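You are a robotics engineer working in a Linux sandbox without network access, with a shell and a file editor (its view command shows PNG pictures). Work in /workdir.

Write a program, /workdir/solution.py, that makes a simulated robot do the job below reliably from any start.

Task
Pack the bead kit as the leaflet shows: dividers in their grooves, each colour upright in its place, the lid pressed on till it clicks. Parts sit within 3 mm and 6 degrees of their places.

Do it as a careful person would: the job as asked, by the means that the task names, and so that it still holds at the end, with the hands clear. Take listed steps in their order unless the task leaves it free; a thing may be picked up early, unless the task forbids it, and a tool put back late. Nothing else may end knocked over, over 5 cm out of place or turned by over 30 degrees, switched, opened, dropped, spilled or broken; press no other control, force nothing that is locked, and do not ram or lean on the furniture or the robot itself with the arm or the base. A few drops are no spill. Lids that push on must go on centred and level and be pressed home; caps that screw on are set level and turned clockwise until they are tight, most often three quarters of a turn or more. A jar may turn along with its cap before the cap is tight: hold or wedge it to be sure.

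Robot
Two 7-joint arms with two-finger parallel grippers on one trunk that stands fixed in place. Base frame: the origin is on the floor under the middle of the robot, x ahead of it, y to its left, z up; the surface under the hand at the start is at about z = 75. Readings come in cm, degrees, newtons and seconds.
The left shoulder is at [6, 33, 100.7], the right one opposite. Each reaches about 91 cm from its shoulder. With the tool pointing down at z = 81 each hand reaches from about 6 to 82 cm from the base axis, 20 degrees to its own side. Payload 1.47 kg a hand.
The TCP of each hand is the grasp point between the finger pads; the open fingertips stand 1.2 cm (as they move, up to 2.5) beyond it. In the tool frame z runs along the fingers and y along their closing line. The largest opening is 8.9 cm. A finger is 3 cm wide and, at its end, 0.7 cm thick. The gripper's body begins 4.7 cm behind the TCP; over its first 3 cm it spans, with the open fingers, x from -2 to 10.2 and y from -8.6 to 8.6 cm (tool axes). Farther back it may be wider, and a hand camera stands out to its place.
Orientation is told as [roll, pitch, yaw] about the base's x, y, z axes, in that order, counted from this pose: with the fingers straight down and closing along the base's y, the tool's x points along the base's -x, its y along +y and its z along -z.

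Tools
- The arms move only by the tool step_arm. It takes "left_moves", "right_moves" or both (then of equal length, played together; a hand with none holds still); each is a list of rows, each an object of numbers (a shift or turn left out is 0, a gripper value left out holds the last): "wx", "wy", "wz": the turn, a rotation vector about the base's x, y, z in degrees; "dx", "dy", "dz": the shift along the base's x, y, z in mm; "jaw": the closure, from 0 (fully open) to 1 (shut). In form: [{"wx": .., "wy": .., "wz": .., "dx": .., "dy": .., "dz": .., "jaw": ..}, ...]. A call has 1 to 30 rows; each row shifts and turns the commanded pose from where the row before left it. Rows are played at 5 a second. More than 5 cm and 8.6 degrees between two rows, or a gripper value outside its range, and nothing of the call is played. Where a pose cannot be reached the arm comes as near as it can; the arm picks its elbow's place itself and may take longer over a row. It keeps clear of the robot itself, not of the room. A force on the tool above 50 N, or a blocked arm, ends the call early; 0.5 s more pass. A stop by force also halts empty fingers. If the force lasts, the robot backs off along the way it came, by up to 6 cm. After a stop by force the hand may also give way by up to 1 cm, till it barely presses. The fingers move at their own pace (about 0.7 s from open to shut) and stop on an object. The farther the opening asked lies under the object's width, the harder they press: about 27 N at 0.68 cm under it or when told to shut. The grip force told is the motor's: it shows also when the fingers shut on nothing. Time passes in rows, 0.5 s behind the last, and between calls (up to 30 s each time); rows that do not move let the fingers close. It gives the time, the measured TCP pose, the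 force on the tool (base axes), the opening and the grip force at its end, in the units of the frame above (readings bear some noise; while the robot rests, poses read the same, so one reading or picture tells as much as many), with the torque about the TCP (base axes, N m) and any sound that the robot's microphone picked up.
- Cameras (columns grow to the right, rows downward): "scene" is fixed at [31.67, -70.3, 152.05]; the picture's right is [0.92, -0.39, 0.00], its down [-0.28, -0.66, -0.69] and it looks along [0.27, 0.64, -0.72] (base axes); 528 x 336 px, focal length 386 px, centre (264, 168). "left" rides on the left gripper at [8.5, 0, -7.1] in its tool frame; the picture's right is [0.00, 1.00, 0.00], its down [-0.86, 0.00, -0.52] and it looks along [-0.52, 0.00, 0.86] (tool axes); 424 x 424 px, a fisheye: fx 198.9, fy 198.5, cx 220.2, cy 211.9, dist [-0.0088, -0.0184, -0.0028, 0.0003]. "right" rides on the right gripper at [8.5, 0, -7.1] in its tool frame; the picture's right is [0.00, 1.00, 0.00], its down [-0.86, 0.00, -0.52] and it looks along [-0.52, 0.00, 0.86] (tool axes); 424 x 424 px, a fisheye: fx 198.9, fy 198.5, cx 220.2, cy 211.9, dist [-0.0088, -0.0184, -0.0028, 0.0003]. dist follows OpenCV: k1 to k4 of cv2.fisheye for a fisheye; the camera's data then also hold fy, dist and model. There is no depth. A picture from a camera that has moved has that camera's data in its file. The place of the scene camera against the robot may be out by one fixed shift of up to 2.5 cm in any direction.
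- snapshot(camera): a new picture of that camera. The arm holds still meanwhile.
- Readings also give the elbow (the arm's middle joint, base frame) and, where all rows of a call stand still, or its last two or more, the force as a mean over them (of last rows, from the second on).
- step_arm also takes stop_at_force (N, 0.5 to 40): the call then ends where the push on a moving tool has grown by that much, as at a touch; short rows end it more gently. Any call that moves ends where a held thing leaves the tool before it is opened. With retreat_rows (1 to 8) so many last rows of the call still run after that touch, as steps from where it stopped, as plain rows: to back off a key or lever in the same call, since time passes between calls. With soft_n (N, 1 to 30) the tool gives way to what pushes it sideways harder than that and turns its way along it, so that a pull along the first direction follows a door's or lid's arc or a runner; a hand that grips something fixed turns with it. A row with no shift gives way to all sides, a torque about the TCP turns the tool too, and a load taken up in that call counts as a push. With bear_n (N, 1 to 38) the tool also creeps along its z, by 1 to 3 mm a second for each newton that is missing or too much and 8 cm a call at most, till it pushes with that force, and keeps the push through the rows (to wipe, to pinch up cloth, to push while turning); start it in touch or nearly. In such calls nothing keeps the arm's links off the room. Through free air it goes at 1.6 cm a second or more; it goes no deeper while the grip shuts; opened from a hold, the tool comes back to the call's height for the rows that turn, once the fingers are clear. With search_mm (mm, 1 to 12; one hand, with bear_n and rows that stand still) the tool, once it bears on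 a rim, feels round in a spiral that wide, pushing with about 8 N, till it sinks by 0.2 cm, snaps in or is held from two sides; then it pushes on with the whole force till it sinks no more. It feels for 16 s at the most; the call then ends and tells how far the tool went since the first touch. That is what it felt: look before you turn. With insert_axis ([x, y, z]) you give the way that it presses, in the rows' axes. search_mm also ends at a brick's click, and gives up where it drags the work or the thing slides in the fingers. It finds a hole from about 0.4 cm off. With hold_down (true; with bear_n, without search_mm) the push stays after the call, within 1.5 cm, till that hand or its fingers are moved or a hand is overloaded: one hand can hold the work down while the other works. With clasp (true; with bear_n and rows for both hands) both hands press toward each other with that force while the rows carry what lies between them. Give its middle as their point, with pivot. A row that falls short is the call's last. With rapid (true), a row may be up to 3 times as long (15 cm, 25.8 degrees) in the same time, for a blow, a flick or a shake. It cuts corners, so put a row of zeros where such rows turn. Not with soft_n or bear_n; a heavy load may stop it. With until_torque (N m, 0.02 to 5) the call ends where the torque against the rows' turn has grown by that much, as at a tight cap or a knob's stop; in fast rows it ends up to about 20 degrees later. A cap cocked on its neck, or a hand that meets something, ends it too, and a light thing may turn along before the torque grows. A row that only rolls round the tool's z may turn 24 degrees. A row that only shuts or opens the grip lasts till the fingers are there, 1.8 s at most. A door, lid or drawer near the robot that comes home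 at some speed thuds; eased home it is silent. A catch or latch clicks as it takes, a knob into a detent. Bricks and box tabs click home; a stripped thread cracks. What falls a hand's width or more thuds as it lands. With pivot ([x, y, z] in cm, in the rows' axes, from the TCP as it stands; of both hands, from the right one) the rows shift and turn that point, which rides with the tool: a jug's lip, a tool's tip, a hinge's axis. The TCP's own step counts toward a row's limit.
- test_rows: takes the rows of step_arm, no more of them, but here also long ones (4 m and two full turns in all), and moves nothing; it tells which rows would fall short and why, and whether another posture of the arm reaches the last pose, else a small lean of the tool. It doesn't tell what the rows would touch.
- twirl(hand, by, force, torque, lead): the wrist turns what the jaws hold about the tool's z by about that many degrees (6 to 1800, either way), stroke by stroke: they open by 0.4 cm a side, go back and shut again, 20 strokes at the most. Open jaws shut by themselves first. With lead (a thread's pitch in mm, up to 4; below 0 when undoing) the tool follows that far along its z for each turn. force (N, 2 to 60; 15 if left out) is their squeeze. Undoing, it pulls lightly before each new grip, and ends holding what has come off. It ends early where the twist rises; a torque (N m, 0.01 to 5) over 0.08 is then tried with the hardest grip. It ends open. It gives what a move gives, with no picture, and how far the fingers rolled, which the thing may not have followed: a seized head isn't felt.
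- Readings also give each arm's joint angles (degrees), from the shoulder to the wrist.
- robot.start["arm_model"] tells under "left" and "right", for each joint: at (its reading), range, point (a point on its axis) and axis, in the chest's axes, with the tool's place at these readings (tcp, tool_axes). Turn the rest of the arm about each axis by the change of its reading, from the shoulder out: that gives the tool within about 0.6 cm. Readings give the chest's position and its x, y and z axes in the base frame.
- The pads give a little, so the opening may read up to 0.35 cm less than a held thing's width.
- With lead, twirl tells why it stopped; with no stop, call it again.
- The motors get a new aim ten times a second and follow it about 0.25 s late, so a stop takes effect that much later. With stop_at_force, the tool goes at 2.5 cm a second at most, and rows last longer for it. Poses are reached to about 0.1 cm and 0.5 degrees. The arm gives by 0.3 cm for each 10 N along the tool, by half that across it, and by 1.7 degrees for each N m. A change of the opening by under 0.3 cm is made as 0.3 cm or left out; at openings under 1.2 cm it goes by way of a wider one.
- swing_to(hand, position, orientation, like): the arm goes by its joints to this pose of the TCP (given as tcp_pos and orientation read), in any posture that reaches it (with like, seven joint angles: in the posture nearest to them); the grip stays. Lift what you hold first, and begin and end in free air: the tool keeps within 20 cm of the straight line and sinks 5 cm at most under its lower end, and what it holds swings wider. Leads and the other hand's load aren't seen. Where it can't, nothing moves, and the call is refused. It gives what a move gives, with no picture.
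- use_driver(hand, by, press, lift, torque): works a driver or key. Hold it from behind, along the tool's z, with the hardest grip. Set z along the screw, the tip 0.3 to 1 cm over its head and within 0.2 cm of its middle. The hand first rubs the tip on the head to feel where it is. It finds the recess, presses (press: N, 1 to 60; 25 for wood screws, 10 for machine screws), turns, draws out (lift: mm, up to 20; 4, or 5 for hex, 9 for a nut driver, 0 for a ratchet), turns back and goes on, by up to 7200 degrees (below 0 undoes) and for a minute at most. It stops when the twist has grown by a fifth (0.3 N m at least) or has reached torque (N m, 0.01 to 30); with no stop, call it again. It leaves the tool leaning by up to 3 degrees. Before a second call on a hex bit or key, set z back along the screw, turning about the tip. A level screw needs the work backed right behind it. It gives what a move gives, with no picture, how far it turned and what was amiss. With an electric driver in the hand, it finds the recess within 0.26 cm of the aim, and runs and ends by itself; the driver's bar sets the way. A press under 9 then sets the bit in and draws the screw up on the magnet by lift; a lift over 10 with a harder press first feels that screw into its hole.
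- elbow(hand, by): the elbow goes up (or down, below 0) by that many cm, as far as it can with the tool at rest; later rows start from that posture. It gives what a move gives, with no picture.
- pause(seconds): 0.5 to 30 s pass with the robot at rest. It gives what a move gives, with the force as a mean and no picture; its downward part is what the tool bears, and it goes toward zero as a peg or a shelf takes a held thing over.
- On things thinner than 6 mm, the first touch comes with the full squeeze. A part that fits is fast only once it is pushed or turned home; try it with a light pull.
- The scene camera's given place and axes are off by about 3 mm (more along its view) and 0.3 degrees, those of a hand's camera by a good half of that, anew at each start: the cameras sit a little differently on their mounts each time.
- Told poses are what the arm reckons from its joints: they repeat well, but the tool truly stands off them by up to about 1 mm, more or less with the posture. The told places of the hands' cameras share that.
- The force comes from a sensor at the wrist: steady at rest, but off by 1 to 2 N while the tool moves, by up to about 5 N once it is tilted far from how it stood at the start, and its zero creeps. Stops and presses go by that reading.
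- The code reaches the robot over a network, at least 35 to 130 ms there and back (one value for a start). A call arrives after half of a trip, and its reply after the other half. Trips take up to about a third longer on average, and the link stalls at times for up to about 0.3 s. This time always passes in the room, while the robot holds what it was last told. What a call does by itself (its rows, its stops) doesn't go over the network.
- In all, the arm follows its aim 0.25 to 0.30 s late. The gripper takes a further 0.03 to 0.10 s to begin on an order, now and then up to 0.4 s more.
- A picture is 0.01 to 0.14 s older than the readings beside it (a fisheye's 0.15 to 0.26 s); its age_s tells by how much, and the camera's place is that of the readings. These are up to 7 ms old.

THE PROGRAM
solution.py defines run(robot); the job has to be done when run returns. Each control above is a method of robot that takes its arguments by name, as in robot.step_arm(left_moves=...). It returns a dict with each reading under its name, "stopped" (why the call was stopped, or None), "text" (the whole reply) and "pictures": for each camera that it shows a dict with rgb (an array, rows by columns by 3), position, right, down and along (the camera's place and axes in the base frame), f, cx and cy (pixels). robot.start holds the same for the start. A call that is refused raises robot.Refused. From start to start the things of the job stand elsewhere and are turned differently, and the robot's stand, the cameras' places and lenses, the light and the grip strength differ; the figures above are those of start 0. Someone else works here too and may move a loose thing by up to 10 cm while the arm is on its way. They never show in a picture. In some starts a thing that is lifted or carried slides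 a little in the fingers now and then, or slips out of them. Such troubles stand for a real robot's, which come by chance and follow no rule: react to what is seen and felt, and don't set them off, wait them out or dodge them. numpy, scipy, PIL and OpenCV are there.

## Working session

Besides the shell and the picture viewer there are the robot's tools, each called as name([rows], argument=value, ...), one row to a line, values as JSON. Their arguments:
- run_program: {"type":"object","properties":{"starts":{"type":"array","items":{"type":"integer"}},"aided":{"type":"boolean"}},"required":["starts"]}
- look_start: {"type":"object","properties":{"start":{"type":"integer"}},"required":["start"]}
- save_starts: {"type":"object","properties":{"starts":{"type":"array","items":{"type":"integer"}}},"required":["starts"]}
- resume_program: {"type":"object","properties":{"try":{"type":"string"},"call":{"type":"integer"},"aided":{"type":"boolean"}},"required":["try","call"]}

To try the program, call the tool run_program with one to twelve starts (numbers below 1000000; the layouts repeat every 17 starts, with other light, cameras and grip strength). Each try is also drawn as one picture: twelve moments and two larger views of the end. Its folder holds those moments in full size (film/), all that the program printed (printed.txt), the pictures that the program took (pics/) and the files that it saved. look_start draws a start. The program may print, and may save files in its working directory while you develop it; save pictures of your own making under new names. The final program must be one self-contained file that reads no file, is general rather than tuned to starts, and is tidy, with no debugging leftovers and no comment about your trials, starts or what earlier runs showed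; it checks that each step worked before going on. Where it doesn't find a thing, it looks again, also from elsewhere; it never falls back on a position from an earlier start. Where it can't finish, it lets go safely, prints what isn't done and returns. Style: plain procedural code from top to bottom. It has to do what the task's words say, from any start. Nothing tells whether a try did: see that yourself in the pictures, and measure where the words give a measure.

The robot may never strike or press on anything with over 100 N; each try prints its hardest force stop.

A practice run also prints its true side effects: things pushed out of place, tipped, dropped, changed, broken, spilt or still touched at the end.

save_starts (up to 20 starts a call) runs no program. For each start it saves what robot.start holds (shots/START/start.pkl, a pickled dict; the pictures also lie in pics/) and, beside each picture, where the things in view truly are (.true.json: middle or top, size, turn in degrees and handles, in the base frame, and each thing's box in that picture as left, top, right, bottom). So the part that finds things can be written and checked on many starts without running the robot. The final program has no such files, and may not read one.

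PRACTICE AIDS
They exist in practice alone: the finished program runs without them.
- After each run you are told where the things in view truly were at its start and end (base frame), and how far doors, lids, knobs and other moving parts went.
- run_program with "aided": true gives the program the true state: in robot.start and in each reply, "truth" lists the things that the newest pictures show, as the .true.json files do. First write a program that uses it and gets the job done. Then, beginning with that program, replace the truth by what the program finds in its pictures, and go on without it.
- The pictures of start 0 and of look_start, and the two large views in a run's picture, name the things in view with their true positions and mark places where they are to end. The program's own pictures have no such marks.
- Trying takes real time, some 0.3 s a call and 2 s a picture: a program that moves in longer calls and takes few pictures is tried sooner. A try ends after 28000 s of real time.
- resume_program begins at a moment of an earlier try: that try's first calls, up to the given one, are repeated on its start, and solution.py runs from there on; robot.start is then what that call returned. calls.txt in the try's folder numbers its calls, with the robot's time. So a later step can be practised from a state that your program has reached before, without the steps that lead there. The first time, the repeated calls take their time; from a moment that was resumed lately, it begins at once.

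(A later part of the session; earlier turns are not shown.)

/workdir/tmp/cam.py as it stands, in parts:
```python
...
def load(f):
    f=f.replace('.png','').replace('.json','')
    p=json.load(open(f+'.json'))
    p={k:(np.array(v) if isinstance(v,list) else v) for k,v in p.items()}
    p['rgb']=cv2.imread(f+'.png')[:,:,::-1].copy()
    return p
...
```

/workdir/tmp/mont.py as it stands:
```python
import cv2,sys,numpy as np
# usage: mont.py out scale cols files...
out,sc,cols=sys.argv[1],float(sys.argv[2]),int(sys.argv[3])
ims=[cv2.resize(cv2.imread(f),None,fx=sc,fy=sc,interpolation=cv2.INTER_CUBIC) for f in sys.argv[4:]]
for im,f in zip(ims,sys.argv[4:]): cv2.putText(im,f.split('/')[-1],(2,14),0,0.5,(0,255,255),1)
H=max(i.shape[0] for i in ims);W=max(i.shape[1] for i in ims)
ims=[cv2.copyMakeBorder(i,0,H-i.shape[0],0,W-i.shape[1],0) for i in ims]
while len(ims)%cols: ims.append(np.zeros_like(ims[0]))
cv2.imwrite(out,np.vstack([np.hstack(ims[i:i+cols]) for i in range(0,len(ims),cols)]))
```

```bash
cd /workdir; R=$(ls -d runs/* | tail -1); echo $R; cat $R/printed.txt | cut -c1-250; ls $R/pics/*png
```

```text
runs/005_start1
>[48, 27, 98] l [48.03, 26.97, 98.0] [0.0, 0.0, 0.1] F [-0.4, 0.0, 0.2] M [-0.01, -0.06, 0.0] op 8.87 0.0 el 34.39  
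>[63.5, -10.0, 88.0] r [63.46, -10.0, 87.99] [-0.1, 0.1, -90.0] F [0.0, 0.3, 0.3] M [-0.05, 0.0, 0.0] op 1.8 0.2 el -16.4  
>[63.5, -10.0, 82.0] r [63.53, -10.01, 82.04] [-0.1, 0.1, -90.0] F [0.1, 0.0, 0.0] M [0.0, 0.01, 0.0] op 1.8 0.0 el -15.31  
>[63.5, -10.0, 79.7] r [63.49, -10.0, 79.76] [0.0, 0.1, -90.0] F [0.1, 0.0, 0.1] M [0.0, 0.02, 0.0] op 1.8 0.1 el -15.01  
grip 0 r [63.5, -10.03, 79.76] [0.0, 0.1, -90.0] F [-0.1, 0.0, 0.2] M [0.0, -0.01, 0.0] op 0.23 24.8 el -15.01  
>[63.5, -10.0, 80.7] r [63.49, -10.05, 80.76] [0.0, 0.1, -90.0] F [-0.1, 0.1, -0.3] M [-0.02, -0.01, 0.0] op 0.23 24.1 el -15.2  
>[63.5, -10.0, 85.0] r [63.51, -10.0, 85.15] [0.0, 0.1, -90.0] F [0.1, 0.1, -0.3] M [-0.01, 0.01, 0.0] op 0.23 25.1 el -15.8  
    [([63.5, -9.9, 82.6], -90.0, 0)]
>[54.0, -10.0, 85.0] r [53.95, -10.05, 85.01] [-0.1, 0.1, -90.0] F [0.1, 0.2, -0.1] M [-0.03, 0.01, 0.0] op 0.23 24.5 el -17.19  
    [([53.9, -10.0, 82.5], -90.0, 0)]
>[54.0, -10.0, 83.6] r [54.02, -10.0, 83.66] [-0.1, 0.1, -90.0] F [-0.1, 0.0, 0.2] M [-0.01, -0.01, 0.0] op 0.23 24.4 el -16.79  
    [([54.0, -9.9, 81.1], -90.0, 0)]
>[54.0, -10.0, 83.1] r [54.03, -10.02, 83.18] [0.0, 0.1, -90.0] F [0.2, 0.4, -0.1] M [-0.05, 0.02, 0.0] op 0.23 24.3 el -16.69  
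>[54.0, -10.0, 82.5] r [54.01, -10.07, 82.52] [0.0, 0.1, -90.0] F [0.2, 0.4, -0.1] M [-0.07, 0.03, 0.0] op 0.23 24.6 el -16.5  
>[54.0, -10.0, 82.0] r [54.0, -10.04, 82.08] [0.0, 0.1, -90.0] F [0.1, 0.3, 0.1] M [-0.03, 0.02, 0.0] op 0.23 24.5 el -16.4  
>[54.0, -10.0, 81.5] r [54.02, -10.01, 81.53] [0.0, 0.1, -90.0] F [0.1, 0.2, 0.1] M [-0.03, 0.02, 0.0] op 0.23 24.4 el -15.81  
>[54.0, -10.0, 81.0] r [54.02, -10.02, 81.07] [0.0, 0.1, -90.0] F [0.1, 0.2, -0.1] M [-0.02, 0.02, 0.0] op 0.23 24.3 el -15.7  
>[54.0, -10.0, 80.5] r [54.03, -10.02, 80.49] [0.0, 0.1, -90.0] F [0.0, 0.2, 0.0] M [-0.02, -0.01, 0.0] op 0.23 24.6 el -15.5  
>[54.0, -10.0, 80.2] r [54.04, -10.01, 80.26] [0.0, 0.1, -90.0] F [0.3, 0.1, -0.2] M [-0.02, 0.05, 0.0] op 0.23 24.9 el -15.52  
    [([54.0, -10.0, 77.7], -90.0, 0)]
>[54.0, -9.9, 80.2] r [53.96, -9.96, 80.25] [0.0, 0.1, -90.0] F [0.4, -0.4, 0.0] M [-0.03, 0.03, 0.0] op 0.23 24.9 el -15.52  
>[54.0, -9.8, 80.2] r [54.02, -9.9, 80.27] [0.0, 0.1, -90.0] F [0.1, -0.8, -0.2] M [0.0, 0.03, 0.02] op 0.23 24.6 el -15.52  
>[54.0, -9.7, 80.2] r [54.02, -9.89, 80.27] [0.0, 0.1, -90.0] F [-0.2, -2.6, 0.3] M [-0.01, 0.01, 0.03] op 0.23 24.9 el -15.41  
>[54.0, -10.0, 80.2] r [54.02, -10.03, 80.26] [0.0, 0.2, -90.0] F [0.3, 0.7, 0.1] M [-0.01, 0.03, 0.0] op 0.23 24.4 el -15.49  
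>[54.0, -10.1, 80.2] r [53.98, -10.11, 80.25] [0.0, 0.1, -90.0] F [0.2, 0.4, 0.1] M [-0.05, 0.02, 0.0] op 0.23 24.9 el -15.61  
>[54.0, -10.2, 80.2] r [53.97, -10.17, 80.27] [0.0, 0.2, -90.0] F [0.2, 2.8, 0.1] M [-0.03, 0.03, -0.01] op 0.23 24.4 el -15.61  
>[54.0, -10.3, 80.2] r [53.97, -10.17, 80.28] [0.0, 0.2, -89.9] F [0.1, 3.3, 0.3] M [0.02, 0.03, -0.01] op 0.23 25.6 el -15.61  
>[54.0, -10.0, 80.2] r [54.04, -10.03, 80.24] [0.0, 0.1, -90.0] F [0.1, -0.3, -0.1] M [-0.04, 0.0, -0.01] op 0.23 24.6 el -15.49  
>[54.1, -10.0, 80.2] r [54.14, -10.02, 80.22] [-0.1, 0.1, -90.0] F [-0.5, 0.2, -0.2] M [-0.01, -0.01, 0.0] op 0.23 24.8 el -15.48  
>[54.2, -10.0, 80.2] r [54.14, -10.02, 80.23] [-0.1, 0.1, -90.0] F [-0.8, 0.4, 0.0] M [-0.04, -0.02, 0.0] op 0.23 24.2 el -15.5  
>[54.0, -10.0, 80.2] r [54.01, -10.03, 80.22] [0.0, 0.1, -90.0] F [0.6, 0.0, 0.4] M [-0.01, -0.02, 0.0] op 0.23 24.4 el -15.61  
>[53.9, -10.0, 80.2] r [53.89, -10.05, 80.22] [0.0, 0.1, -90.0] F [1.0, 0.3, 0.2] M [-0.05, -0.02, 0.01] op 0.23 24.6 el -15.6  
>[53.8, -10.0, 80.2] r [53.89, -10.03, 80.23] [0.1, 0.1, -90.0] F [2.5, -0.5, -0.3] M [-0.03, -0.05, 0.02] op 0.23 25.1 el -15.6  
>[54.0, -10.0, 80.2] r [54.04, -10.0, 80.24] [-0.1, 0.1, -90.0] F [-0.6, 0.3, -0.2] M [-0.05, -0.02, 0.0] op 0.23 24.0 el -15.57  
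>[54.0, -10.0, 79.4] r [54.05, -10.01, 80.17] [0.1, 0.1, -90.0] F [-5.1, -0.5, 13.9] M [-0.19, 0.12, -0.04] op 0.23 24.7 el -15.58  
    [([54.1, -9.9, 77.6], -90.0, 0)]
grip 1.8 r [54.04, -10.04, 80.17] [-0.1, 0.1, -90.0] F [0.1, 0.3, 0.1] M [-0.05, 0.01, 0.0] op 1.8 0.1 el -15.58  
>[54.0, -10.0, 87.4] r [54.02, -10.11, 87.48] [0.0, 0.2, -90.0] F [0.2, 0.4, -0.1] M [-0.06, 0.03, 0.0] op 1.8 0.0 el -18.0  
    [([54.1, -10.0, 77.6], -90.0, 0)]
>[45, -30, 95] r [44.98, -30.08, 94.98] [0.0, -0.2, 0.1] F [-0.2, 0.6, -0.1] M [-0.08, -0.03, 0.0] op 1.8 0.0 el -45.91  
>[57.0, 8.5, 88.0] l [57.04, 8.49, 87.95] [-0.1, 0.2, 0.1] F [-0.1, -0.3, 0.2] M [0.04, -0.02, -0.01] op 1.8 0.0 el 24.71  
>[57.0, 8.5, 82.0] l [57.02, 8.51, 81.9] [-0.1, 0.2, 0.1] F [-0.2, -0.2, 0.1] M [0.04, -0.03, 0.0] op 1.8 0.0 el 23.32  
>[57.0, 8.5, 79.5] l [57.03, 8.45, 79.45] [-0.1, 0.2, 0.1] F [0.0, -0.3, 0.0] M [0.05, 0.0, 0.0] op 1.8 0.1 el 22.78  
grip 0 l [57.03, 8.47, 79.45] [-0.1, 0.2, 0.1] F [0.1, 0.0, 0.0] M [0.08, 0.0, -0.02] op 0.23 25.2 el 22.78  
>[57.0, 8.5, 80.5] l [56.98, 8.47, 80.52] [-0.1, 0.2, 0.1] F [-0.1, -0.2, -0.2] M [0.04, -0.01, -0.01] op 0.23 24.5 el 23.1  
>[57.0, 8.5, 85.0] l [57.01, 8.5, 85.0] [-0.1, 0.2, 0.1] F [0.1, -0.1, -0.2] M [0.02, 0.02, -0.01] op 0.23 24.9 el 24.1  
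    [([57.0, 8.5, 82.8], 0.0, 0), ([57.0, 12.5, 77.2], 0.0, 0), ([57.0, 16.5, 77.2], 0.0, 0), ([57.0, 20.5, 77.2], 0.0, 0)]
>[54.0, -2.65, 85.0] l [54.03, -2.71, 84.95] [-0.1, 0.2, 0.1] F [0.0, -0.4, -0.1] M [0.07, 0.01, 0.0] op 0.23 24.6 el 20.11  
>[54.0, -2.65, 83.5] l [54.03, -2.7, 83.5] [-0.1, 0.2, 0.1] F [0.1, -0.3, 0.0] M [0.06, 0.01, 0.01] op 0.23 24.8 el 19.89  
>[54.0, -2.65, 82.9] l [54.06, -2.67, 82.88] [-0.1, 0.2, 0.1] F [-0.2, -0.3, 0.0] M [0.05, -0.04, 0.01] op 0.23 24.5 el 19.82  
>[54.0, -2.65, 82.3] l [54.04, -2.67, 82.29] [-0.1, 0.2, 0.1] F [-0.1, -0.2, -0.3] M [0.04, -0.02, 0.0] op 0.23 24.9 el 19.7  
>[54.0, -2.65, 81.8] l [54.03, -2.65, 81.75] [-0.1, 0.2, 0.1] F [-0.1, -0.3, -0.1] M [0.05, -0.01, -0.01] op 0.23 24.8 el 19.6  
>[54.0, -2.65, 81.3] l [54.06, -2.68, 81.25] [-0.1, 0.2, 0.1] F [0.3, -0.2, -0.2] M [0.04, 0.03, 0.0] op 0.23 24.5 el 19.5  
>[54.0, -2.65, 81.0] l [54.07, -2.69, 81.03] [-0.1, 0.2, 0.1] F [-0.3, 0.0, 2.3] M [0.06, 0.02, -0.01] op 0.23 24.7 el 19.4  
    [([54.0, -2.7, 78.8], 0.0, 0), ([57.0, 12.5, 77.2], 0.0, 0), ([57.0, 16.5, 77.2], 0.0, 0), ([57.0, 20.5, 77.2], 0.0, 0)]
>[54.0, -2.55, 81.0] l [54.04, -2.61, 81.05] [-0.2, 0.1, 0.1] F [0.1, -1.9, 2.4] M [0.03, 0.02, 0.0] op 0.23 24.2 el 19.5  
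>[54.0, -2.45, 81.0] l [54.01, -2.52, 81.05] [-0.2, 0.1, 0.1] F [0.3, -2.2, 2.5] M [0.03, 0.01, -0.01] op 0.23 24.9 el 19.5  
>[54.0, -2.65, 81.0] l [54.05, -2.54, 81.04] [0.0, 0.2, 0.1] F [-0.7, 0.5, 3.4] M [0.05, 0.0, -0.01] op 0.23 24.2 el 19.49  
>[54.0, -2.75, 81.0] l [54.08, -2.6, 81.04] [0.0, 0.2, 0.2] F [-0.3, 0.8, 3.3] M [0.06, 0.01, 0.01] op 0.23 24.3 el 19.4  
>[54.0, -2.85, 81.0] l [54.08, -2.62, 81.04] [0.1, 0.2, 0.2] F [-0.5, 1.3, 3.5] M [0.1, 0.03, -0.01] op 0.23 24.8 el 19.41  
>[54.0, -2.65, 81.0] l [54.06, -2.62, 81.04] [0.0, 0.1, 0.1] F [0.1, -0.3, 2.9] M [0.05, -0.01, -0.01] op 0.23 24.7 el 19.5  
>[54.1, -2.65, 81.0] l [54.09, -2.62, 81.04] [0.0, 0.3, 0.1] F [-1.6, 0.1, 3.4] M [0.05, 0.02, -0.01] op 0.23 24.5 el 19.51  
>[54.2, -2.65, 81.0] l [54.1, -2.62, 81.04] [0.0, 0.3, 0.1] F [-1.9, 0.1, 3.6] M [0.06, 0.03, -0.01] op 0.23 24.6 el 19.51  
>[54.0, -2.65, 81.0] l [54.08, -2.62, 81.04] [0.0, 0.1, 0.1] F [0.0, -0.3, 2.7] M [0.04, -0.02, -0.01] op 0.23 25.3 el 19.51  
>[53.9, -2.65, 81.0] l [53.98, -2.61, 81.05] [-0.1, 0.1, 0.1] F [0.5, -0.3, 2.7] M [0.05, -0.02, 0.0] op 0.23 24.6 el 19.49  
>[53.8, -2.65, 81.0] l [53.9, -2.59, 81.05] [0.0, 0.1, 0.2] F [0.7, 0.0, 2.8] M [0.06, -0.03, 0.01] op 0.23 24.5 el 19.49  
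>[54.0, -2.65, 81.0] l [53.99, -2.6, 81.04] [0.0, 0.2, 0.1] F [-0.1, 0.2, 3.1] M [0.05, 0.0, -0.01] op 0.23 25.0 el 19.49  
grip 1.8 l [54.05, -2.7, 81.1] [-0.1, 0.2, 0.1] F [0.0, -1.0, 3.6] M [0.0, 0.01, -0.01] op 1.77 0.0 el 19.52  
    [([54.0, -2.6, 77.6], 0.0, 0), ([57.0, 12.5, 77.2], 0.0, 0), ([57.0, 16.5, 77.2], 0.0, 0), ([57.0, 20.5, 77.2], 0.0, 0)]
>[54.0, -2.65, 83.0] l [54.06, -2.67, 83.02] [0.0, 0.2, 0.1] F [-0.1, -0.3, -0.1] M [0.04, -0.02, -0.01] op 1.8 0.0 el 19.9  
grip 0 l [54.06, -2.67, 83.02] [0.0, 0.2, 0.1] F [0.1, -0.3, -0.2] M [0.05, 0.02, -0.01] op 0.0 22.6 el 19.9  
>[54.0, -2.65, 80.0] l [54.13, -2.73, 80.99] [-0.2, 0.0, 0.1] F [-5.3, 3.7, 15.4] M [0.15, 0.17, -0.02] op 0.0 22.1 el 19.49  
>[54.0, -2.65, 86.0] l [54.07, -2.62, 85.99] [0.0, 0.2, 0.1] F [0.0, -0.2, -0.2] M [0.04, -0.01, 0.0] op 0.0 22.4 el 20.41  
    [([54.0, -2.6, 77.6], 0.0, 0), ([57.0, 12.5, 77.2], 0.0, 0), ([57.0, 16.5, 77.2], 0.0, 0), ([57.0, 20.5, 77.2], 0.0, 0)]
runs/005_start1/pics/000_left.png
runs/005_start1/pics/000_right.png
runs/005_start1/pics/000_scene.png
runs/005_start1/pics/005_right.png
runs/005_start1/pics/007_right.png
runs/005_start1/pics/012_right.png
runs/005_start1/pics/015_right.png
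runs/005_start1/pics/017_right.png
runs/005_start1/pics/027_right.png
runs/005_start1/pics/047_right.png
runs/005_start1/pics/051_right.png
runs/005_start1/pics/056_left.png
runs/005_start1/pics/062_left.png
runs/005_start1/pics/065_left.png
runs/005_start1/pics/067_left.png
runs/005_start1/pics/075_left.png
runs/005_start1/pics/092_left.png
runs/005_start1/pics/098_left.png
```

```bash
cd /workdir; P=runs/005_start1/pics; python3 tmp/mont.py tmp/a.png 1.3 3 $P/005_right.png $P/017_right.png $P/051_right.png $P/056_left.png $P/067_left.png $P/098_left.png
```

```text
(no output)
```

View /workdir/tmp/a.png

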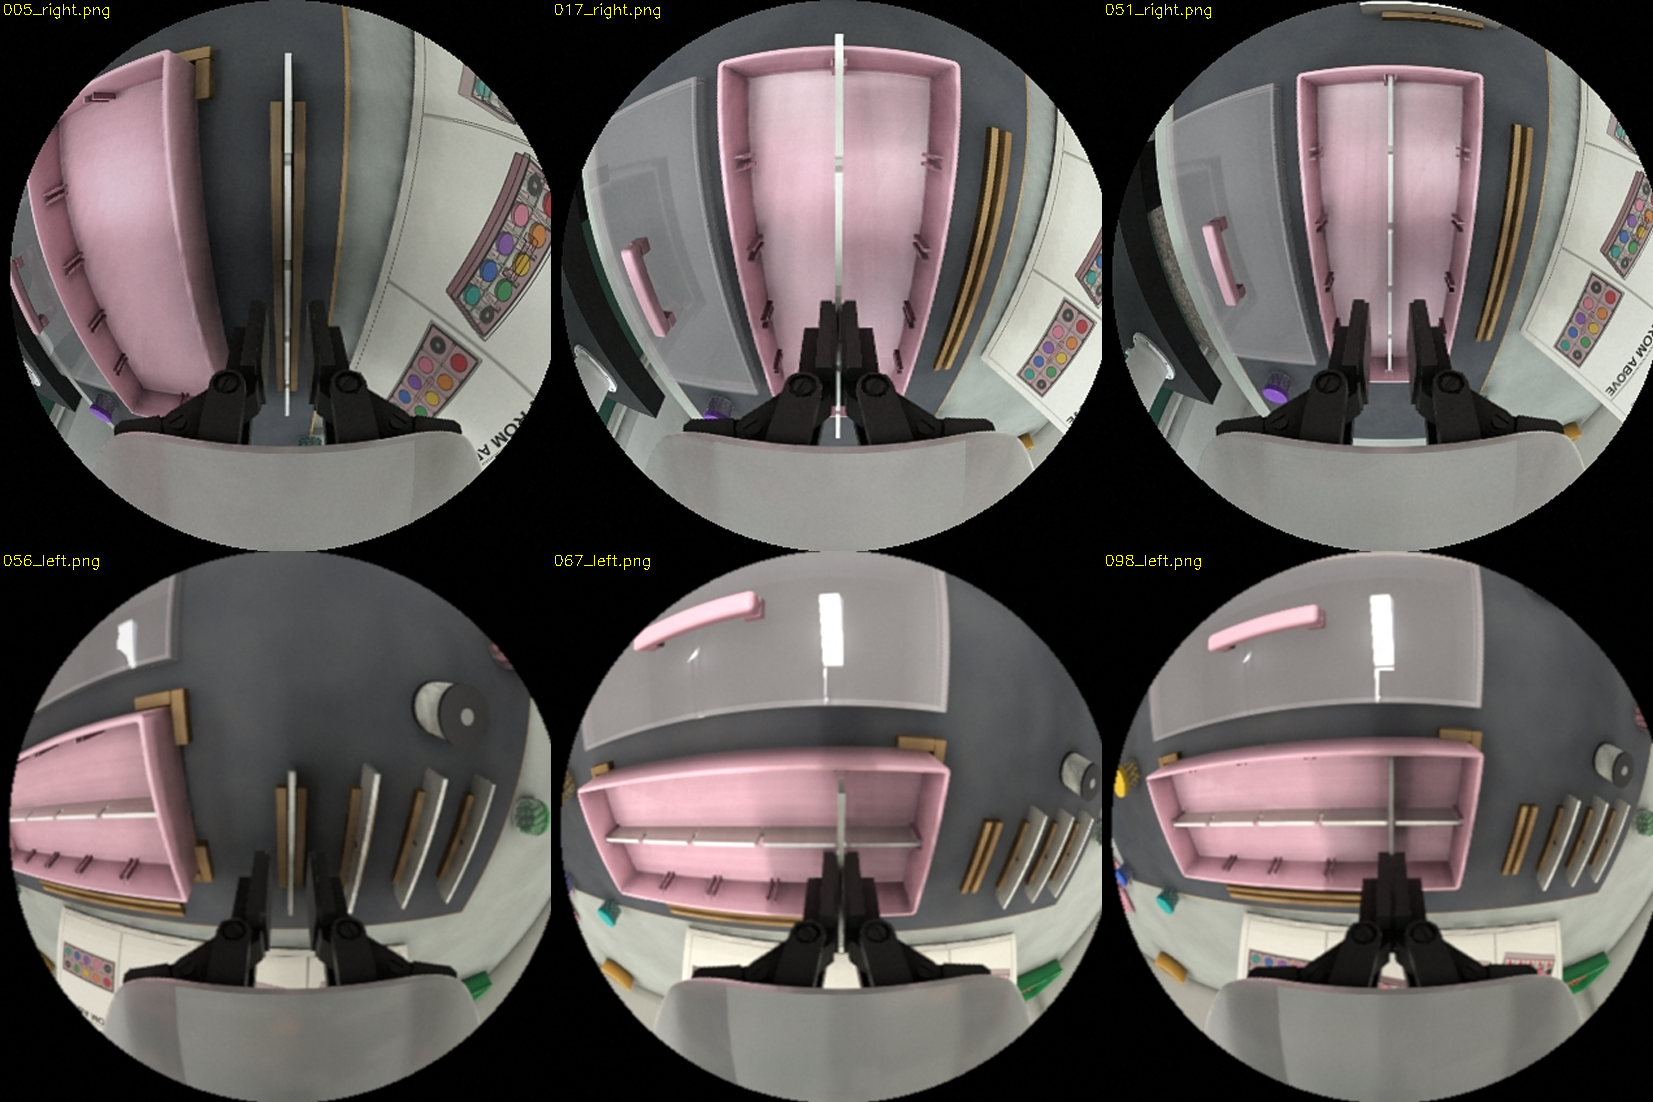

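```bash
cd /workdir
python3 -c "
import pickle
for i in range(17):
    s=pickle.load(open(f'shots/{i}/start.pkl','rb'))
    print(i,s['left_orientation'],s['left_joint angles'],s['left_elbow'][1],s['right_orientation'],s['right_joint angles'])
"
cat > aided.py <<'EOF'
import numpy as np, pickle
from scipy.spatial.transform import Rotation as Rot
S = {}; AIM = {}; LOG = []; SN = []
SH = {'left': np.array([6, 33.]), 'right': np.array([6, -33.])}
SIDE = {'left': 1, 'right': -1}
TIP = 2.46
def log(*a):
    with open('log.txt', 'a') as f: print(*a, file=f)
def call(name, **kw):
    r = getattr(S['robot'], name)(**kw); S.update(r); return r
def rot(a): return Rot.from_euler('xyz', a, degrees=True)
def azim(hand, p):
    d = np.asarray(p[:2]) - SH[hand]; return np.degrees(np.arctan2(d[1], d[0]))
def sync(hand, near=None):
    p = np.array(S[hand+'_tcp_pos']); a = np.array(S[hand+'_orientation'])
    if near is None: near = azim(hand, p) + SIDE[hand]*(180 + S[hand+'_joint angles'][6])
    a[2] += 360*np.round((near-a[2])/360)
    AIM[hand] = np.r_[p, a]
def show(hand, tag=''):
    extra = [l for l in S['text'].split('\n') if not l.startswith(('left','right','chest','time','stopped','stops so'))]
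    log(S['time_s'], tag, hand[0], S[hand+'_tcp_pos'], S[hand+'_orientation'], 'F', S[hand+'_wrist_force'], 'op', S[hand+'_opening'], S[hand+'_grip_force'], 'el', S[hand+'_elbow'], 'j7', S[hand+'_joint angles'][6], (S['stopped'] or '')[:70], extra or '')
def move(hand, pos=None, yaw=None, pitch=None, op=None, step=3.0, hold=1, **kw):
    a = AIM[hand]; b = a.copy()
    if pos is not None: b[:3] = pos
    if yaw is not None: b[5] = yaw; b[3] = 0
    if pitch is not None: b[4] = pitch
    n = int(max(1, np.ceil(np.linalg.norm(b[:3]-a[:3])/step), np.ceil(np.linalg.norm(b[3:]-a[3:])/8)))
    rows = []
    for i in range(n):
        u, v = a+(b-a)*i/n, a+(b-a)*(i+1)/n
        w = (rot(v[3:])*rot(u[3:]).inv()).as_rotvec(degrees=True); d = (v-u)[:3]*10
        rows.append(dict(dx=d[0], dy=d[1], dz=d[2], wx=w[0], wy=w[1], wz=w[2]))
    if op is not None: rows[0]['jaw'] = max(0, 1-op/8.88)
    rows += [dict(dx=0)]*hold
    for i in range(0, len(rows), 30):
        r = call('step_arm', **{hand+'_moves': rows[i:i+30]}, **kw)
        if r['stopped']: break
    AIM[hand] = b
    if r['stopped'] or 'bear_n' in kw: sync(hand, b[5])
    show(hand, '>%s' % np.round(b, 1).tolist())
    return r['stopped']
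def toz(hand, z, **kw): return move(hand, [*AIM[hand][:2], z], **kw)
def grip(hand, op):
    call('step_arm', **{hand+'_moves': [dict(jaw=max(0, 1-op/8.88)), dict(dx=0)]}); show(hand, 'grip %g' % op)
    return S[hand+'_opening']
def snap(c, tag):
    r = S['robot'].snapshot(camera=c); S['truth'] = r['truth']
    p = r['pictures'][c]
    SN.append(dict(pic=p, tag=tag, cam=c, truth=r['truth'], pos=S.get(c+'_tcp_pos'), ori=S.get(c+'_orientation'), op=S.get(c+'_opening')))
    log('  snap', len(SN)-1, tag)
    for t in r['truth']:
        same = [k for k in S['things'] if k['name'] == t['name']]
        if same and min(np.linalg.norm(np.subtract(k['centre'], t['centre'])) for k in same) > 0.15:
            log('     truth', t['name'], t['centre'], t['yaw'], t['tilt'])
            S['things'].append(t)
def near(name, p):
    c = [t for t in S['truth'] if name in t['name']]
    return min(c, key=lambda t: np.linalg.norm(np.subtract(t['centre'][:2], p[:2])))
def fit_yaw(hand, p, yaw, period=360):
    rel = SIDE[hand]*(yaw - azim(hand, p))
    rel = (rel-8) % period + 8
    return azim(hand, p) + SIDE[hand]*rel
def reach(hand, p): return np.linalg.norm(np.asarray(p[:2])-SH[hand])
def park(hand):
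    toz(hand, max(AIM[hand][2], 88))
    move(hand, (47, S['Y']+SIDE[hand]*38, 97), SIDE[hand]*60, 0)
def use(hand):
    if S.get('busy') not in (None, hand): park(S['busy'])
    S['busy'] = hand
def dirv(yaw): return np.array([np.cos(np.radians(yaw)), np.sin(np.radians(yaw)), 0])
def free_spot(hand, others, both=False):
    X, Y = S['X'], S['Y']; best = None
    for x in np.arange(X-24, X-13, 1.):
        for y in np.arange(17, 32, 1.):
            p = np.array([x, Y+SIDE[hand]*y])
            if both and max(reach(h, p) for h in SH) > 69: continue
            d = min([np.linalg.norm(p-o[:2]) for o in others]+[9]) + 0.02*x - 0.02*y
            if best is None or d > best[0]: best = d, p
    return best[1]
def pick_pack(hand, name, c, others):
    X, Y = S['X'], S['Y']
    use(hand)
    for attempt in range(6):
        yaw = azim(hand, c) + SIDE[hand]*35
        toz(hand, max(86, AIM[hand][2]))
        move(hand, np.r_[c[:2], 90] + 4*dirv(yaw)*(reach(hand, c) < 62 and c[0] < X-3), yaw, 0, op=5.5); snap(hand, 'pack look')
        t = near(name, c); c = np.array(t['centre'])
        if t['tilt'] > 10:
            move(hand, np.r_[c[:2], 86], yaw+SIDE[hand]*45); snap(hand, 'pack look2')
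            d = [c[0]-(X+2.5), c[1]-(Y+36), X-29.5-c[0], Y-36-c[1]]
            head = 90*int(np.argmax(d)) if max(d) > 0 else -90*SIDE[hand]
            if t['tilt'] > 60: head += ((t['yaw']+90-head+90) % 180 - 90)
            spot = free_spot(hand, others)
            if max(d) > 0:
                yaw = fit_yaw(hand, c, head, 180)
                move(hand, np.r_[c[:2], 83], yaw, op=5); snap(hand, 'lying pre')
                zc = c[2]+TIP-(0.7 if t['tilt'] > 60 else 0.0)
                toz(hand, zc, step=0.6, stop_at_force=6); grip(hand, 0)
                toz(hand, 86, step=1.5); snap(hand, 'lying held')
                if t['tilt'] > 60:
                    turn = -90*SIDE[hand]-head
                    move(hand, np.r_[spot, 86], fit_yaw(hand, spot, yaw+turn))
                    toz(hand, 81, step=1.5); toz(hand, 79.2, step=0.3, stop_at_force=3)
                else:
                    pitch = 25*np.sign(-dirv(yaw) @ dirv(head))
                    move(hand, np.r_[spot, 86], SIDE[hand]*90, pitch)
                    toz(hand, 81.5, step=1.5); toz(hand, 79.2, step=0.3, stop_at_force=3)
                grip(hand, 4.6); toz(hand, 86, step=1.5); c = np.r_[spot, 77.7]
            else:
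                yaw = fit_yaw(hand, c, head+180)
                z = -rot([0, -25, yaw]).apply([0, 0, 1])
                g = c + 0.4*dirv(head) - z*(TIP-0.5)
                move(hand, g-5*z, yaw, -25, op=5); snap(hand, 'flip pre')
                move(hand, g, step=0.6, stop_at_force=6); grip(hand, 0)
                toz(hand, 85, step=1.5); snap(hand, 'flip held')
                move(hand, np.r_[c[:2]+2*dirv(yaw)[:2], 85], SIDE[hand]*90, 52); snap('scene', 'flip')
                toz(hand, 81, step=1.5); toz(hand, 78.5, step=0.3, stop_at_force=3); snap('scene', 'flip')
                grip(hand, 5); snap(hand, 'flip released')
                z = -rot(AIM[hand][3:]).apply([0, 0, 1])
                move(hand, AIM[hand][:3]-2*z+[0, 0, 5], step=1.5); move(hand, [*AIM[hand][:2], 88], pitch=0)
            continue
        best = None
        for rel in np.arange(15, 195, 10.):
            yw = azim(hand, c)+SIDE[hand]*rel
            n = dirv(yw+90)[:2]
            cl = min([np.linalg.norm(c[:2]+s*2.9*n+k*dirv(yw)[:2]-o[:2]) for o in others for s in (-1, 1) for k in (-1.5, 0, 1.5)]+[3]) - 0.002*rel
            if best is None or cl > best[0]: best = cl, yw
        move(hand, np.r_[c[:2], c[2]+6.5], best[1], op=4.8); snap(hand, 'pack pre')
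        t = near(name, c)
        if np.linalg.norm(t['centre']-c) > 0.3: log('MOVED'); c = np.array(t['centre']); continue
        toz(hand, c[2]+1.5-0.9+TIP, step=0.8, stop_at_force=6)
        if grip(hand, 0) < 2.6: log('MISSED'); grip(hand, 5); continue
        toz(hand, 86, step=1.5); snap(hand, 'pack held')
        return True
def run(robot):
    try: job(robot)
    finally: pickle.dump(SN, open('snaps.pkl', 'wb'))
def job(robot):
    S.update(robot.start); S['robot'] = robot; S['things'] = list(S['truth'])
    for h in SH: sync(h)
    for c, p in robot.start['pictures'].items(): SN.append(dict(pic=p, tag='start', cam=c, truth=S['truth'], pos=S.get(c+'_tcp_pos'), ori=S.get(c+'_orientation'), op=8.88))
    X, Y, _ = near('long', (0, 0))['centre']; S['X'], S['Y'] = X, Y
    BX = X-9.5
    rounds = [t for t in S['truth'] if 'pack' in t['name'] or 'reel' in t['name']]
    log(X, Y, len(rounds), [t['name'][:4] for t in rounds])
    for h in SH: park(h)
    for h in SH:
        s = SIDE[h]; use(h)
        snap(h, 'survey'); snap('scene', 'survey')
        move(h, (max(X-12, 50), Y+s*22, 97), s*30); snap(h, 'survey')
        move(h, (BX, Y+s*3, 92), s*90); snap(h, 'box')
        move(h, (BX, Y, 86), s*90); snap(h, 'box')
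        move(h, (BX, Y, 87), s*135); snap(h, 'box')
        move(h, (BX+2, Y+s*2, 88), 0); snap(h, 'box')
    h = min(SH, key=lambda h: reach(h, (X, Y))); s = SIDE[h]; use(h)
    move(h, (X, Y, 88), s*90, op=1.8); snap(h, 'long look'); toz(h, 82.5, step=1.5); snap(h, 'long pre')
    t = near('long', (X, Y)); log(t)
    toz(h, 79.7, step=0.6, stop_at_force=4); grip(h, 0); snap(h, 'long gripped')
    toz(h, 85, step=1); snap(h, 'long held')
    move(h, (BX, Y, 85), step=2); toz(h, 83.4, step=0.8); snap(h, 'long over')
    toz(h, 79.9, step=0.3, stop_at_force=4); grip(h, 1.8); toz(h, 86, step=1.5); snap(h, 'long done')
    h = 'left'; use(h)
    for k in range(4):
        g = np.array([BX, Y+7.35-4.9*k]); r = np.array([X-6.5, Y+18.5+4*k])
        pitch = 0 if reach(h, g) < 69 else -20
        z = -rot([0, pitch, 0]).apply([0, 0, 1]); off = -z*TIP + [-2.3*(pitch != 0), 0, 0]
        move(h, (*r, 87), 0, 0, op=1.8); snap(h, 'short look')
        move(h, np.r_[r, 80]+off, 0, pitch, step=1.5); snap(h, 'short pre')
        toz(h, 77.3+off[2]+0.2*(pitch != 0), step=0.6, stop_at_force=4); grip(h, 0); snap(h, 'short gripped')
        toz(h, 82.5+off[2], step=1); move(h, np.r_[g, 82.5]+off, step=2); toz(h, 81.2+off[2], step=0.8); snap(h, 'short over')
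        toz(h, 77.7+off[2], step=0.3, stop_at_force=4); grip(h, 1.5); toz(h, 86, step=1.5); snap(h, 'short done')
    todo = [[t['name'], np.array(t['centre'])] for t in S['order']] if 'order' in S else [[t['name'], np.array(t['centre'])] for t in rounds]
    for i, (name, c) in enumerate(todo):
        others = [o[1] for o in todo[i+1:]]
        cell = np.array([BX+(2.45 if i < 5 else -2.45), Y+9.8-4.9*(i % 5)])
        h = 'left' if c[1] > Y else 'right'
        if not pick_pack(h, name, c, others): log('FAILED', i); return
        if reach(h, cell) > 70.5:
            spot = free_spot(h, others, True)
            move(h, np.r_[spot, 86], azim(h, spot)+SIDE[h]*35); toz(h, 81.5, step=1.5); toz(h, 80.3, step=0.3, stop_at_force=3); grip(h, 4.6); toz(h, 86)
            h = 'right' if h == 'left' else 'left'
            if not pick_pack(h, name, np.r_[spot, 77.7], others): log('FAILED', i); return
        move(h, np.r_[cell, 85.5], 0); snap(h, 'pack over')
        toz(h, 83, step=1); toz(h, 80.8, step=0.3, stop_at_force=3)
        grip(h, 3.55); toz(h, 86, step=1); snap(h, 'pack done')
    c = np.array(near('lid', (X-22, Y))['centre']); h = min(SH, key=lambda h: reach(h, (BX, Y))); s = SIDE[h]; use(h)
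    move(h, (c[0], c[1], 92), s*90, op=4); snap(h, 'lid look')
    t = near('lid', c); c = np.array(t['centre']); yaw = fit_yaw(h, c, t['yaw'], 180)
    move(h, (c[0], c[1], 84), yaw); snap(h, 'lid pre')
    toz(h, 80.7, step=0.6, stop_at_force=4); grip(h, 0); snap(h, 'lid gripped')
    toz(h, 86, step=1); snap(h, 'lid held'); move(h, (BX, Y, 86), s*90, step=1.5); toz(h, 85, step=0.5); snap(h, 'lid over')
    toz(h, 82, step=0.2, stop_at_force=4); snap(h, 'lid on')
    grip(h, 3); toz(h, AIM[h][2]+2.5, step=1); grip(h, 0); snap(h, 'lid free')
    toz(h, 83.5, step=0.3, stop_at_force=4)
    for f in (10, 20, 30, 38):
        move(h, hold=8, bear_n=f); log(near('lid', c))
    toz(h, 90, step=1); snap(h, 'lid done')
    park(h); snap('scene', 'end')
EOF
cp aided.py solution.py
```

```text
0 [0.0, 0.0, 0.1] [27.8, -2.5, 4.0, 111.1, 0.2, 71.3, -148.2] 30.8 [0.0, -0.1, 0.0] [80.3, -31.6, -46.1, 118.6, -22.3, 84.9, -139.1]
1 [0.0, 0.0, 0.0] [37.8, -14.0, -0.3, 113.8, -0.1, 80.2, -142.5] 34.29 [0.0, 0.0, 0.0] [63.5, -35.3, -46.7, 125.7, -25.2, 81.1, -153.2]
2 [-0.2, 0.0, -0.1] [38.4, -19.0, -14.8, 118.6, -4.7, 79.7, -154.9] 37.0 [0.0, -0.1, 0.0] [84.6, -24.7, -49.7, 115.5, -18.8, 81.5, -139.5]
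3 [0.0, 0.0, 0.0] [52.5, -9.1, -22.7, 113.5, -3.7, 75.0, -149.0] 34.09 [0.0, 0.0, 0.0] [80.5, -31.5, -46.4, 119.1, -22.4, 84.3, -139.0]
4 [0.0, 0.0, 0.1] [39.7, -12.7, -1.6, 106.6, -0.4, 86.1, -141.8] 33.98 [0.0, 0.0, 0.0] [-64.3, -38.3, 45.4, 120.0, 26.2, 89.1, 153.7]
5 [0.0, -0.1, 0.0] [84.8, -37.1, -47.2, 117.3, -26.3, 89.8, -135.9] 48.08 [0.0, 0.0, 0.0] [8.3, 7.4, 22.6, 87.1, -2.8, 86.1, -149.1]
6 [0.0, 0.0, 0.0] [-57.2, -33.7, 48.5, 130.3, 25.5, 75.1, 159.0] 19.6 [0.1, 0.0, -0.1] [29.9, 3.0, 5.9, 105.4, -0.3, 71.6, -144.1]
7 [0.0, 0.0, 0.0] [52.2, -19.4, -14.5, 112.1, -4.8, 86.7, -141.2] 37.7 [0.0, 0.0, 0.0] [82.6, -28.7, -48.5, 118.8, -21.3, 81.7, -138.9]
8 [0.0, 0.0, 0.1] [37.8, -21.9, -16.5, 127.9, -6.3, 73.3, -155.7] 37.99 [0.0, 0.1, 0.0] [53.2, -10.0, -24.6, 120.9, -4.4, 68.3, -149.4]
9 [0.0, 0.0, 0.0] [39.7, -13.7, -13.8, 120.3, -3.4, 73.0, -152.7] 35.2 [0.0, 0.0, 0.0] [57.6, -25.2, -20.0, 117.3, -8.4, 86.6, -140.1]
10 [0.0, 0.0, 0.1] [52.3, -9.1, -22.6, 114.3, -3.6, 74.1, -149.0] 34.1 [-0.1, 0.0, 0.0] [66.3, -34.9, -50.9, 126.4, -27.1, 78.8, -153.3]
11 [-0.1, 0.0, 0.0] [-34.2, -16.0, -16.7, 118.6, -4.6, 76.9, 130.7] 32.4 [0.0, 0.0, -0.1] [44.3, -13.7, -6.0, 108.2, -1.4, 85.5, -141.3]
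12 [-0.1, 0.0, 0.1] [32.9, -9.9, 6.1, 104.2, 1.1, 85.6, -141.1] 32.49 [0.0, 0.0, 0.0] [79.5, -33.4, -46.1, 121.3, -23.5, 83.8, -138.8]
13 [0.0, 0.0, 0.1] [37.9, -19.2, -14.4, 116.0, -4.7, 82.7, -155.1] 37.01 [0.0, 0.0, 0.1] [82.3, -25.2, -49.6, 121.2, -19.5, 76.5, -139.8]
14 [-0.2, 0.0, 0.1] [51.9, -8.9, -22.5, 116.7, -3.4, 71.4, -149.2] 33.99 [0.0, -0.1, 0.1] [80.2, -31.6, -45.5, 117.1, -22.0, 86.3, -139.4]
15 [0.0, 0.0, 0.1] [53.6, -31.6, -18.4, 120.3, -9.5, 90.0, -142.2] 42.92 [0.0, -0.1, 0.0] [80.2, -33.1, -47.4, 123.4, -24.0, 81.2, -138.3]
16 [0.0, 0.0, 0.0] [39.2, -15.7, -14.5, 123.3, -4.1, 72.0, -153.6] 36.01 [0.0, 0.1, 0.1] [58.5, -23.0, -20.1, 115.5, -7.7, 86.3, -139.7]
```

run_program(starts=[1], aided=true)

```text
start 1: the program ran to its end; ended at 459 s after 347 calls; force stops 0; side effects: none; picture: runs/006_start1/film.png
truly, at the start (base frame, cm): long divider middle [63.5, -10.0, 77.2], turned -90.0 degrees; short divider middle [57.0, 8.5, 77.2], turned 0.0 degrees; short divider middle [57.0, 12.5, 77.2], turned 0.0 degrees; short divider middle [57.0, 16.5, 77.2], turned 0.0 degrees; short divider middle [57.0, 20.5, 77.2], turned 0.0 degrees; pony bead pack middle [40.1, -35.3, 77.7], turned -19.0 degrees; pony bead pack middle [34.7, 8.1, 77.7], turned -96.0 degrees; pony bead pack middle [48.8, -30.1, 77.7], turned 10.0 degrees; pony bead pack middle [55.1, 29.3, 76.6], turned -179.0 degrees; elastic cord reel middle [45.0, -41.3, 77.7], turned -145.0 degrees; elastic cord reel middle [48.6, 16.4, 77.7], turned -162.0 degrees; pony bead pack middle [42.8, 21.9, 77.7], turned 164.0 degrees; pony bead pack middle [40.2, -28.0, 77.7], turned 63.0 degrees; pony bead pack middle [63.4, -44.4, 77.7], turned 20.0 degrees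; pony bead pack middle [66.3, -32.6, 77.7], turned -58.0 degrees; bead kit lid middle [40.8, -10.0, 78.0], turned -90.0 degrees
truly, at the end (base frame, cm): long divider middle [54.1, -10.0, 77.6], turned -90.0 degrees; short divider middle [54.1, -2.7, 77.6], turned 0.0 degrees; short divider middle [54.1, -7.5, 77.6], turned 0.0 degrees; short divider middle [54.0, -12.4, 77.6], turned 0.0 degrees; short divider middle [54.1, -17.3, 77.6], turned 0.0 degrees; pony bead pack middle [56.6, -0.1, 78.1], turned -1.0 degrees; pony bead pack middle [56.6, -5.1, 78.1], turned -77.0 degrees; pony bead pack middle [56.6, -9.9, 78.1], turned 22.0 degrees; pony bead pack middle [56.6, -14.9, 78.1], turned 27.0 degrees; elastic cord reel middle [56.5, -19.7, 78.1], turned -119.0 degrees; elastic cord reel middle [51.7, -0.3, 78.1], turned -155.0 degrees; pony bead pack middle [51.7, -5.2, 78.1], turned 167.0 degrees; pony bead pack middle [51.7, -9.9, 78.1], turned 70.0 degrees; pony bead pack middle [51.7, -14.9, 78.1], turned 46.0 degrees; pony bead pack middle [51.7, -19.8, 78.1], turned -43.0 degrees; bead kit lid middle [54.1, -10.0, 80.4], turned -90.0 degrees
```

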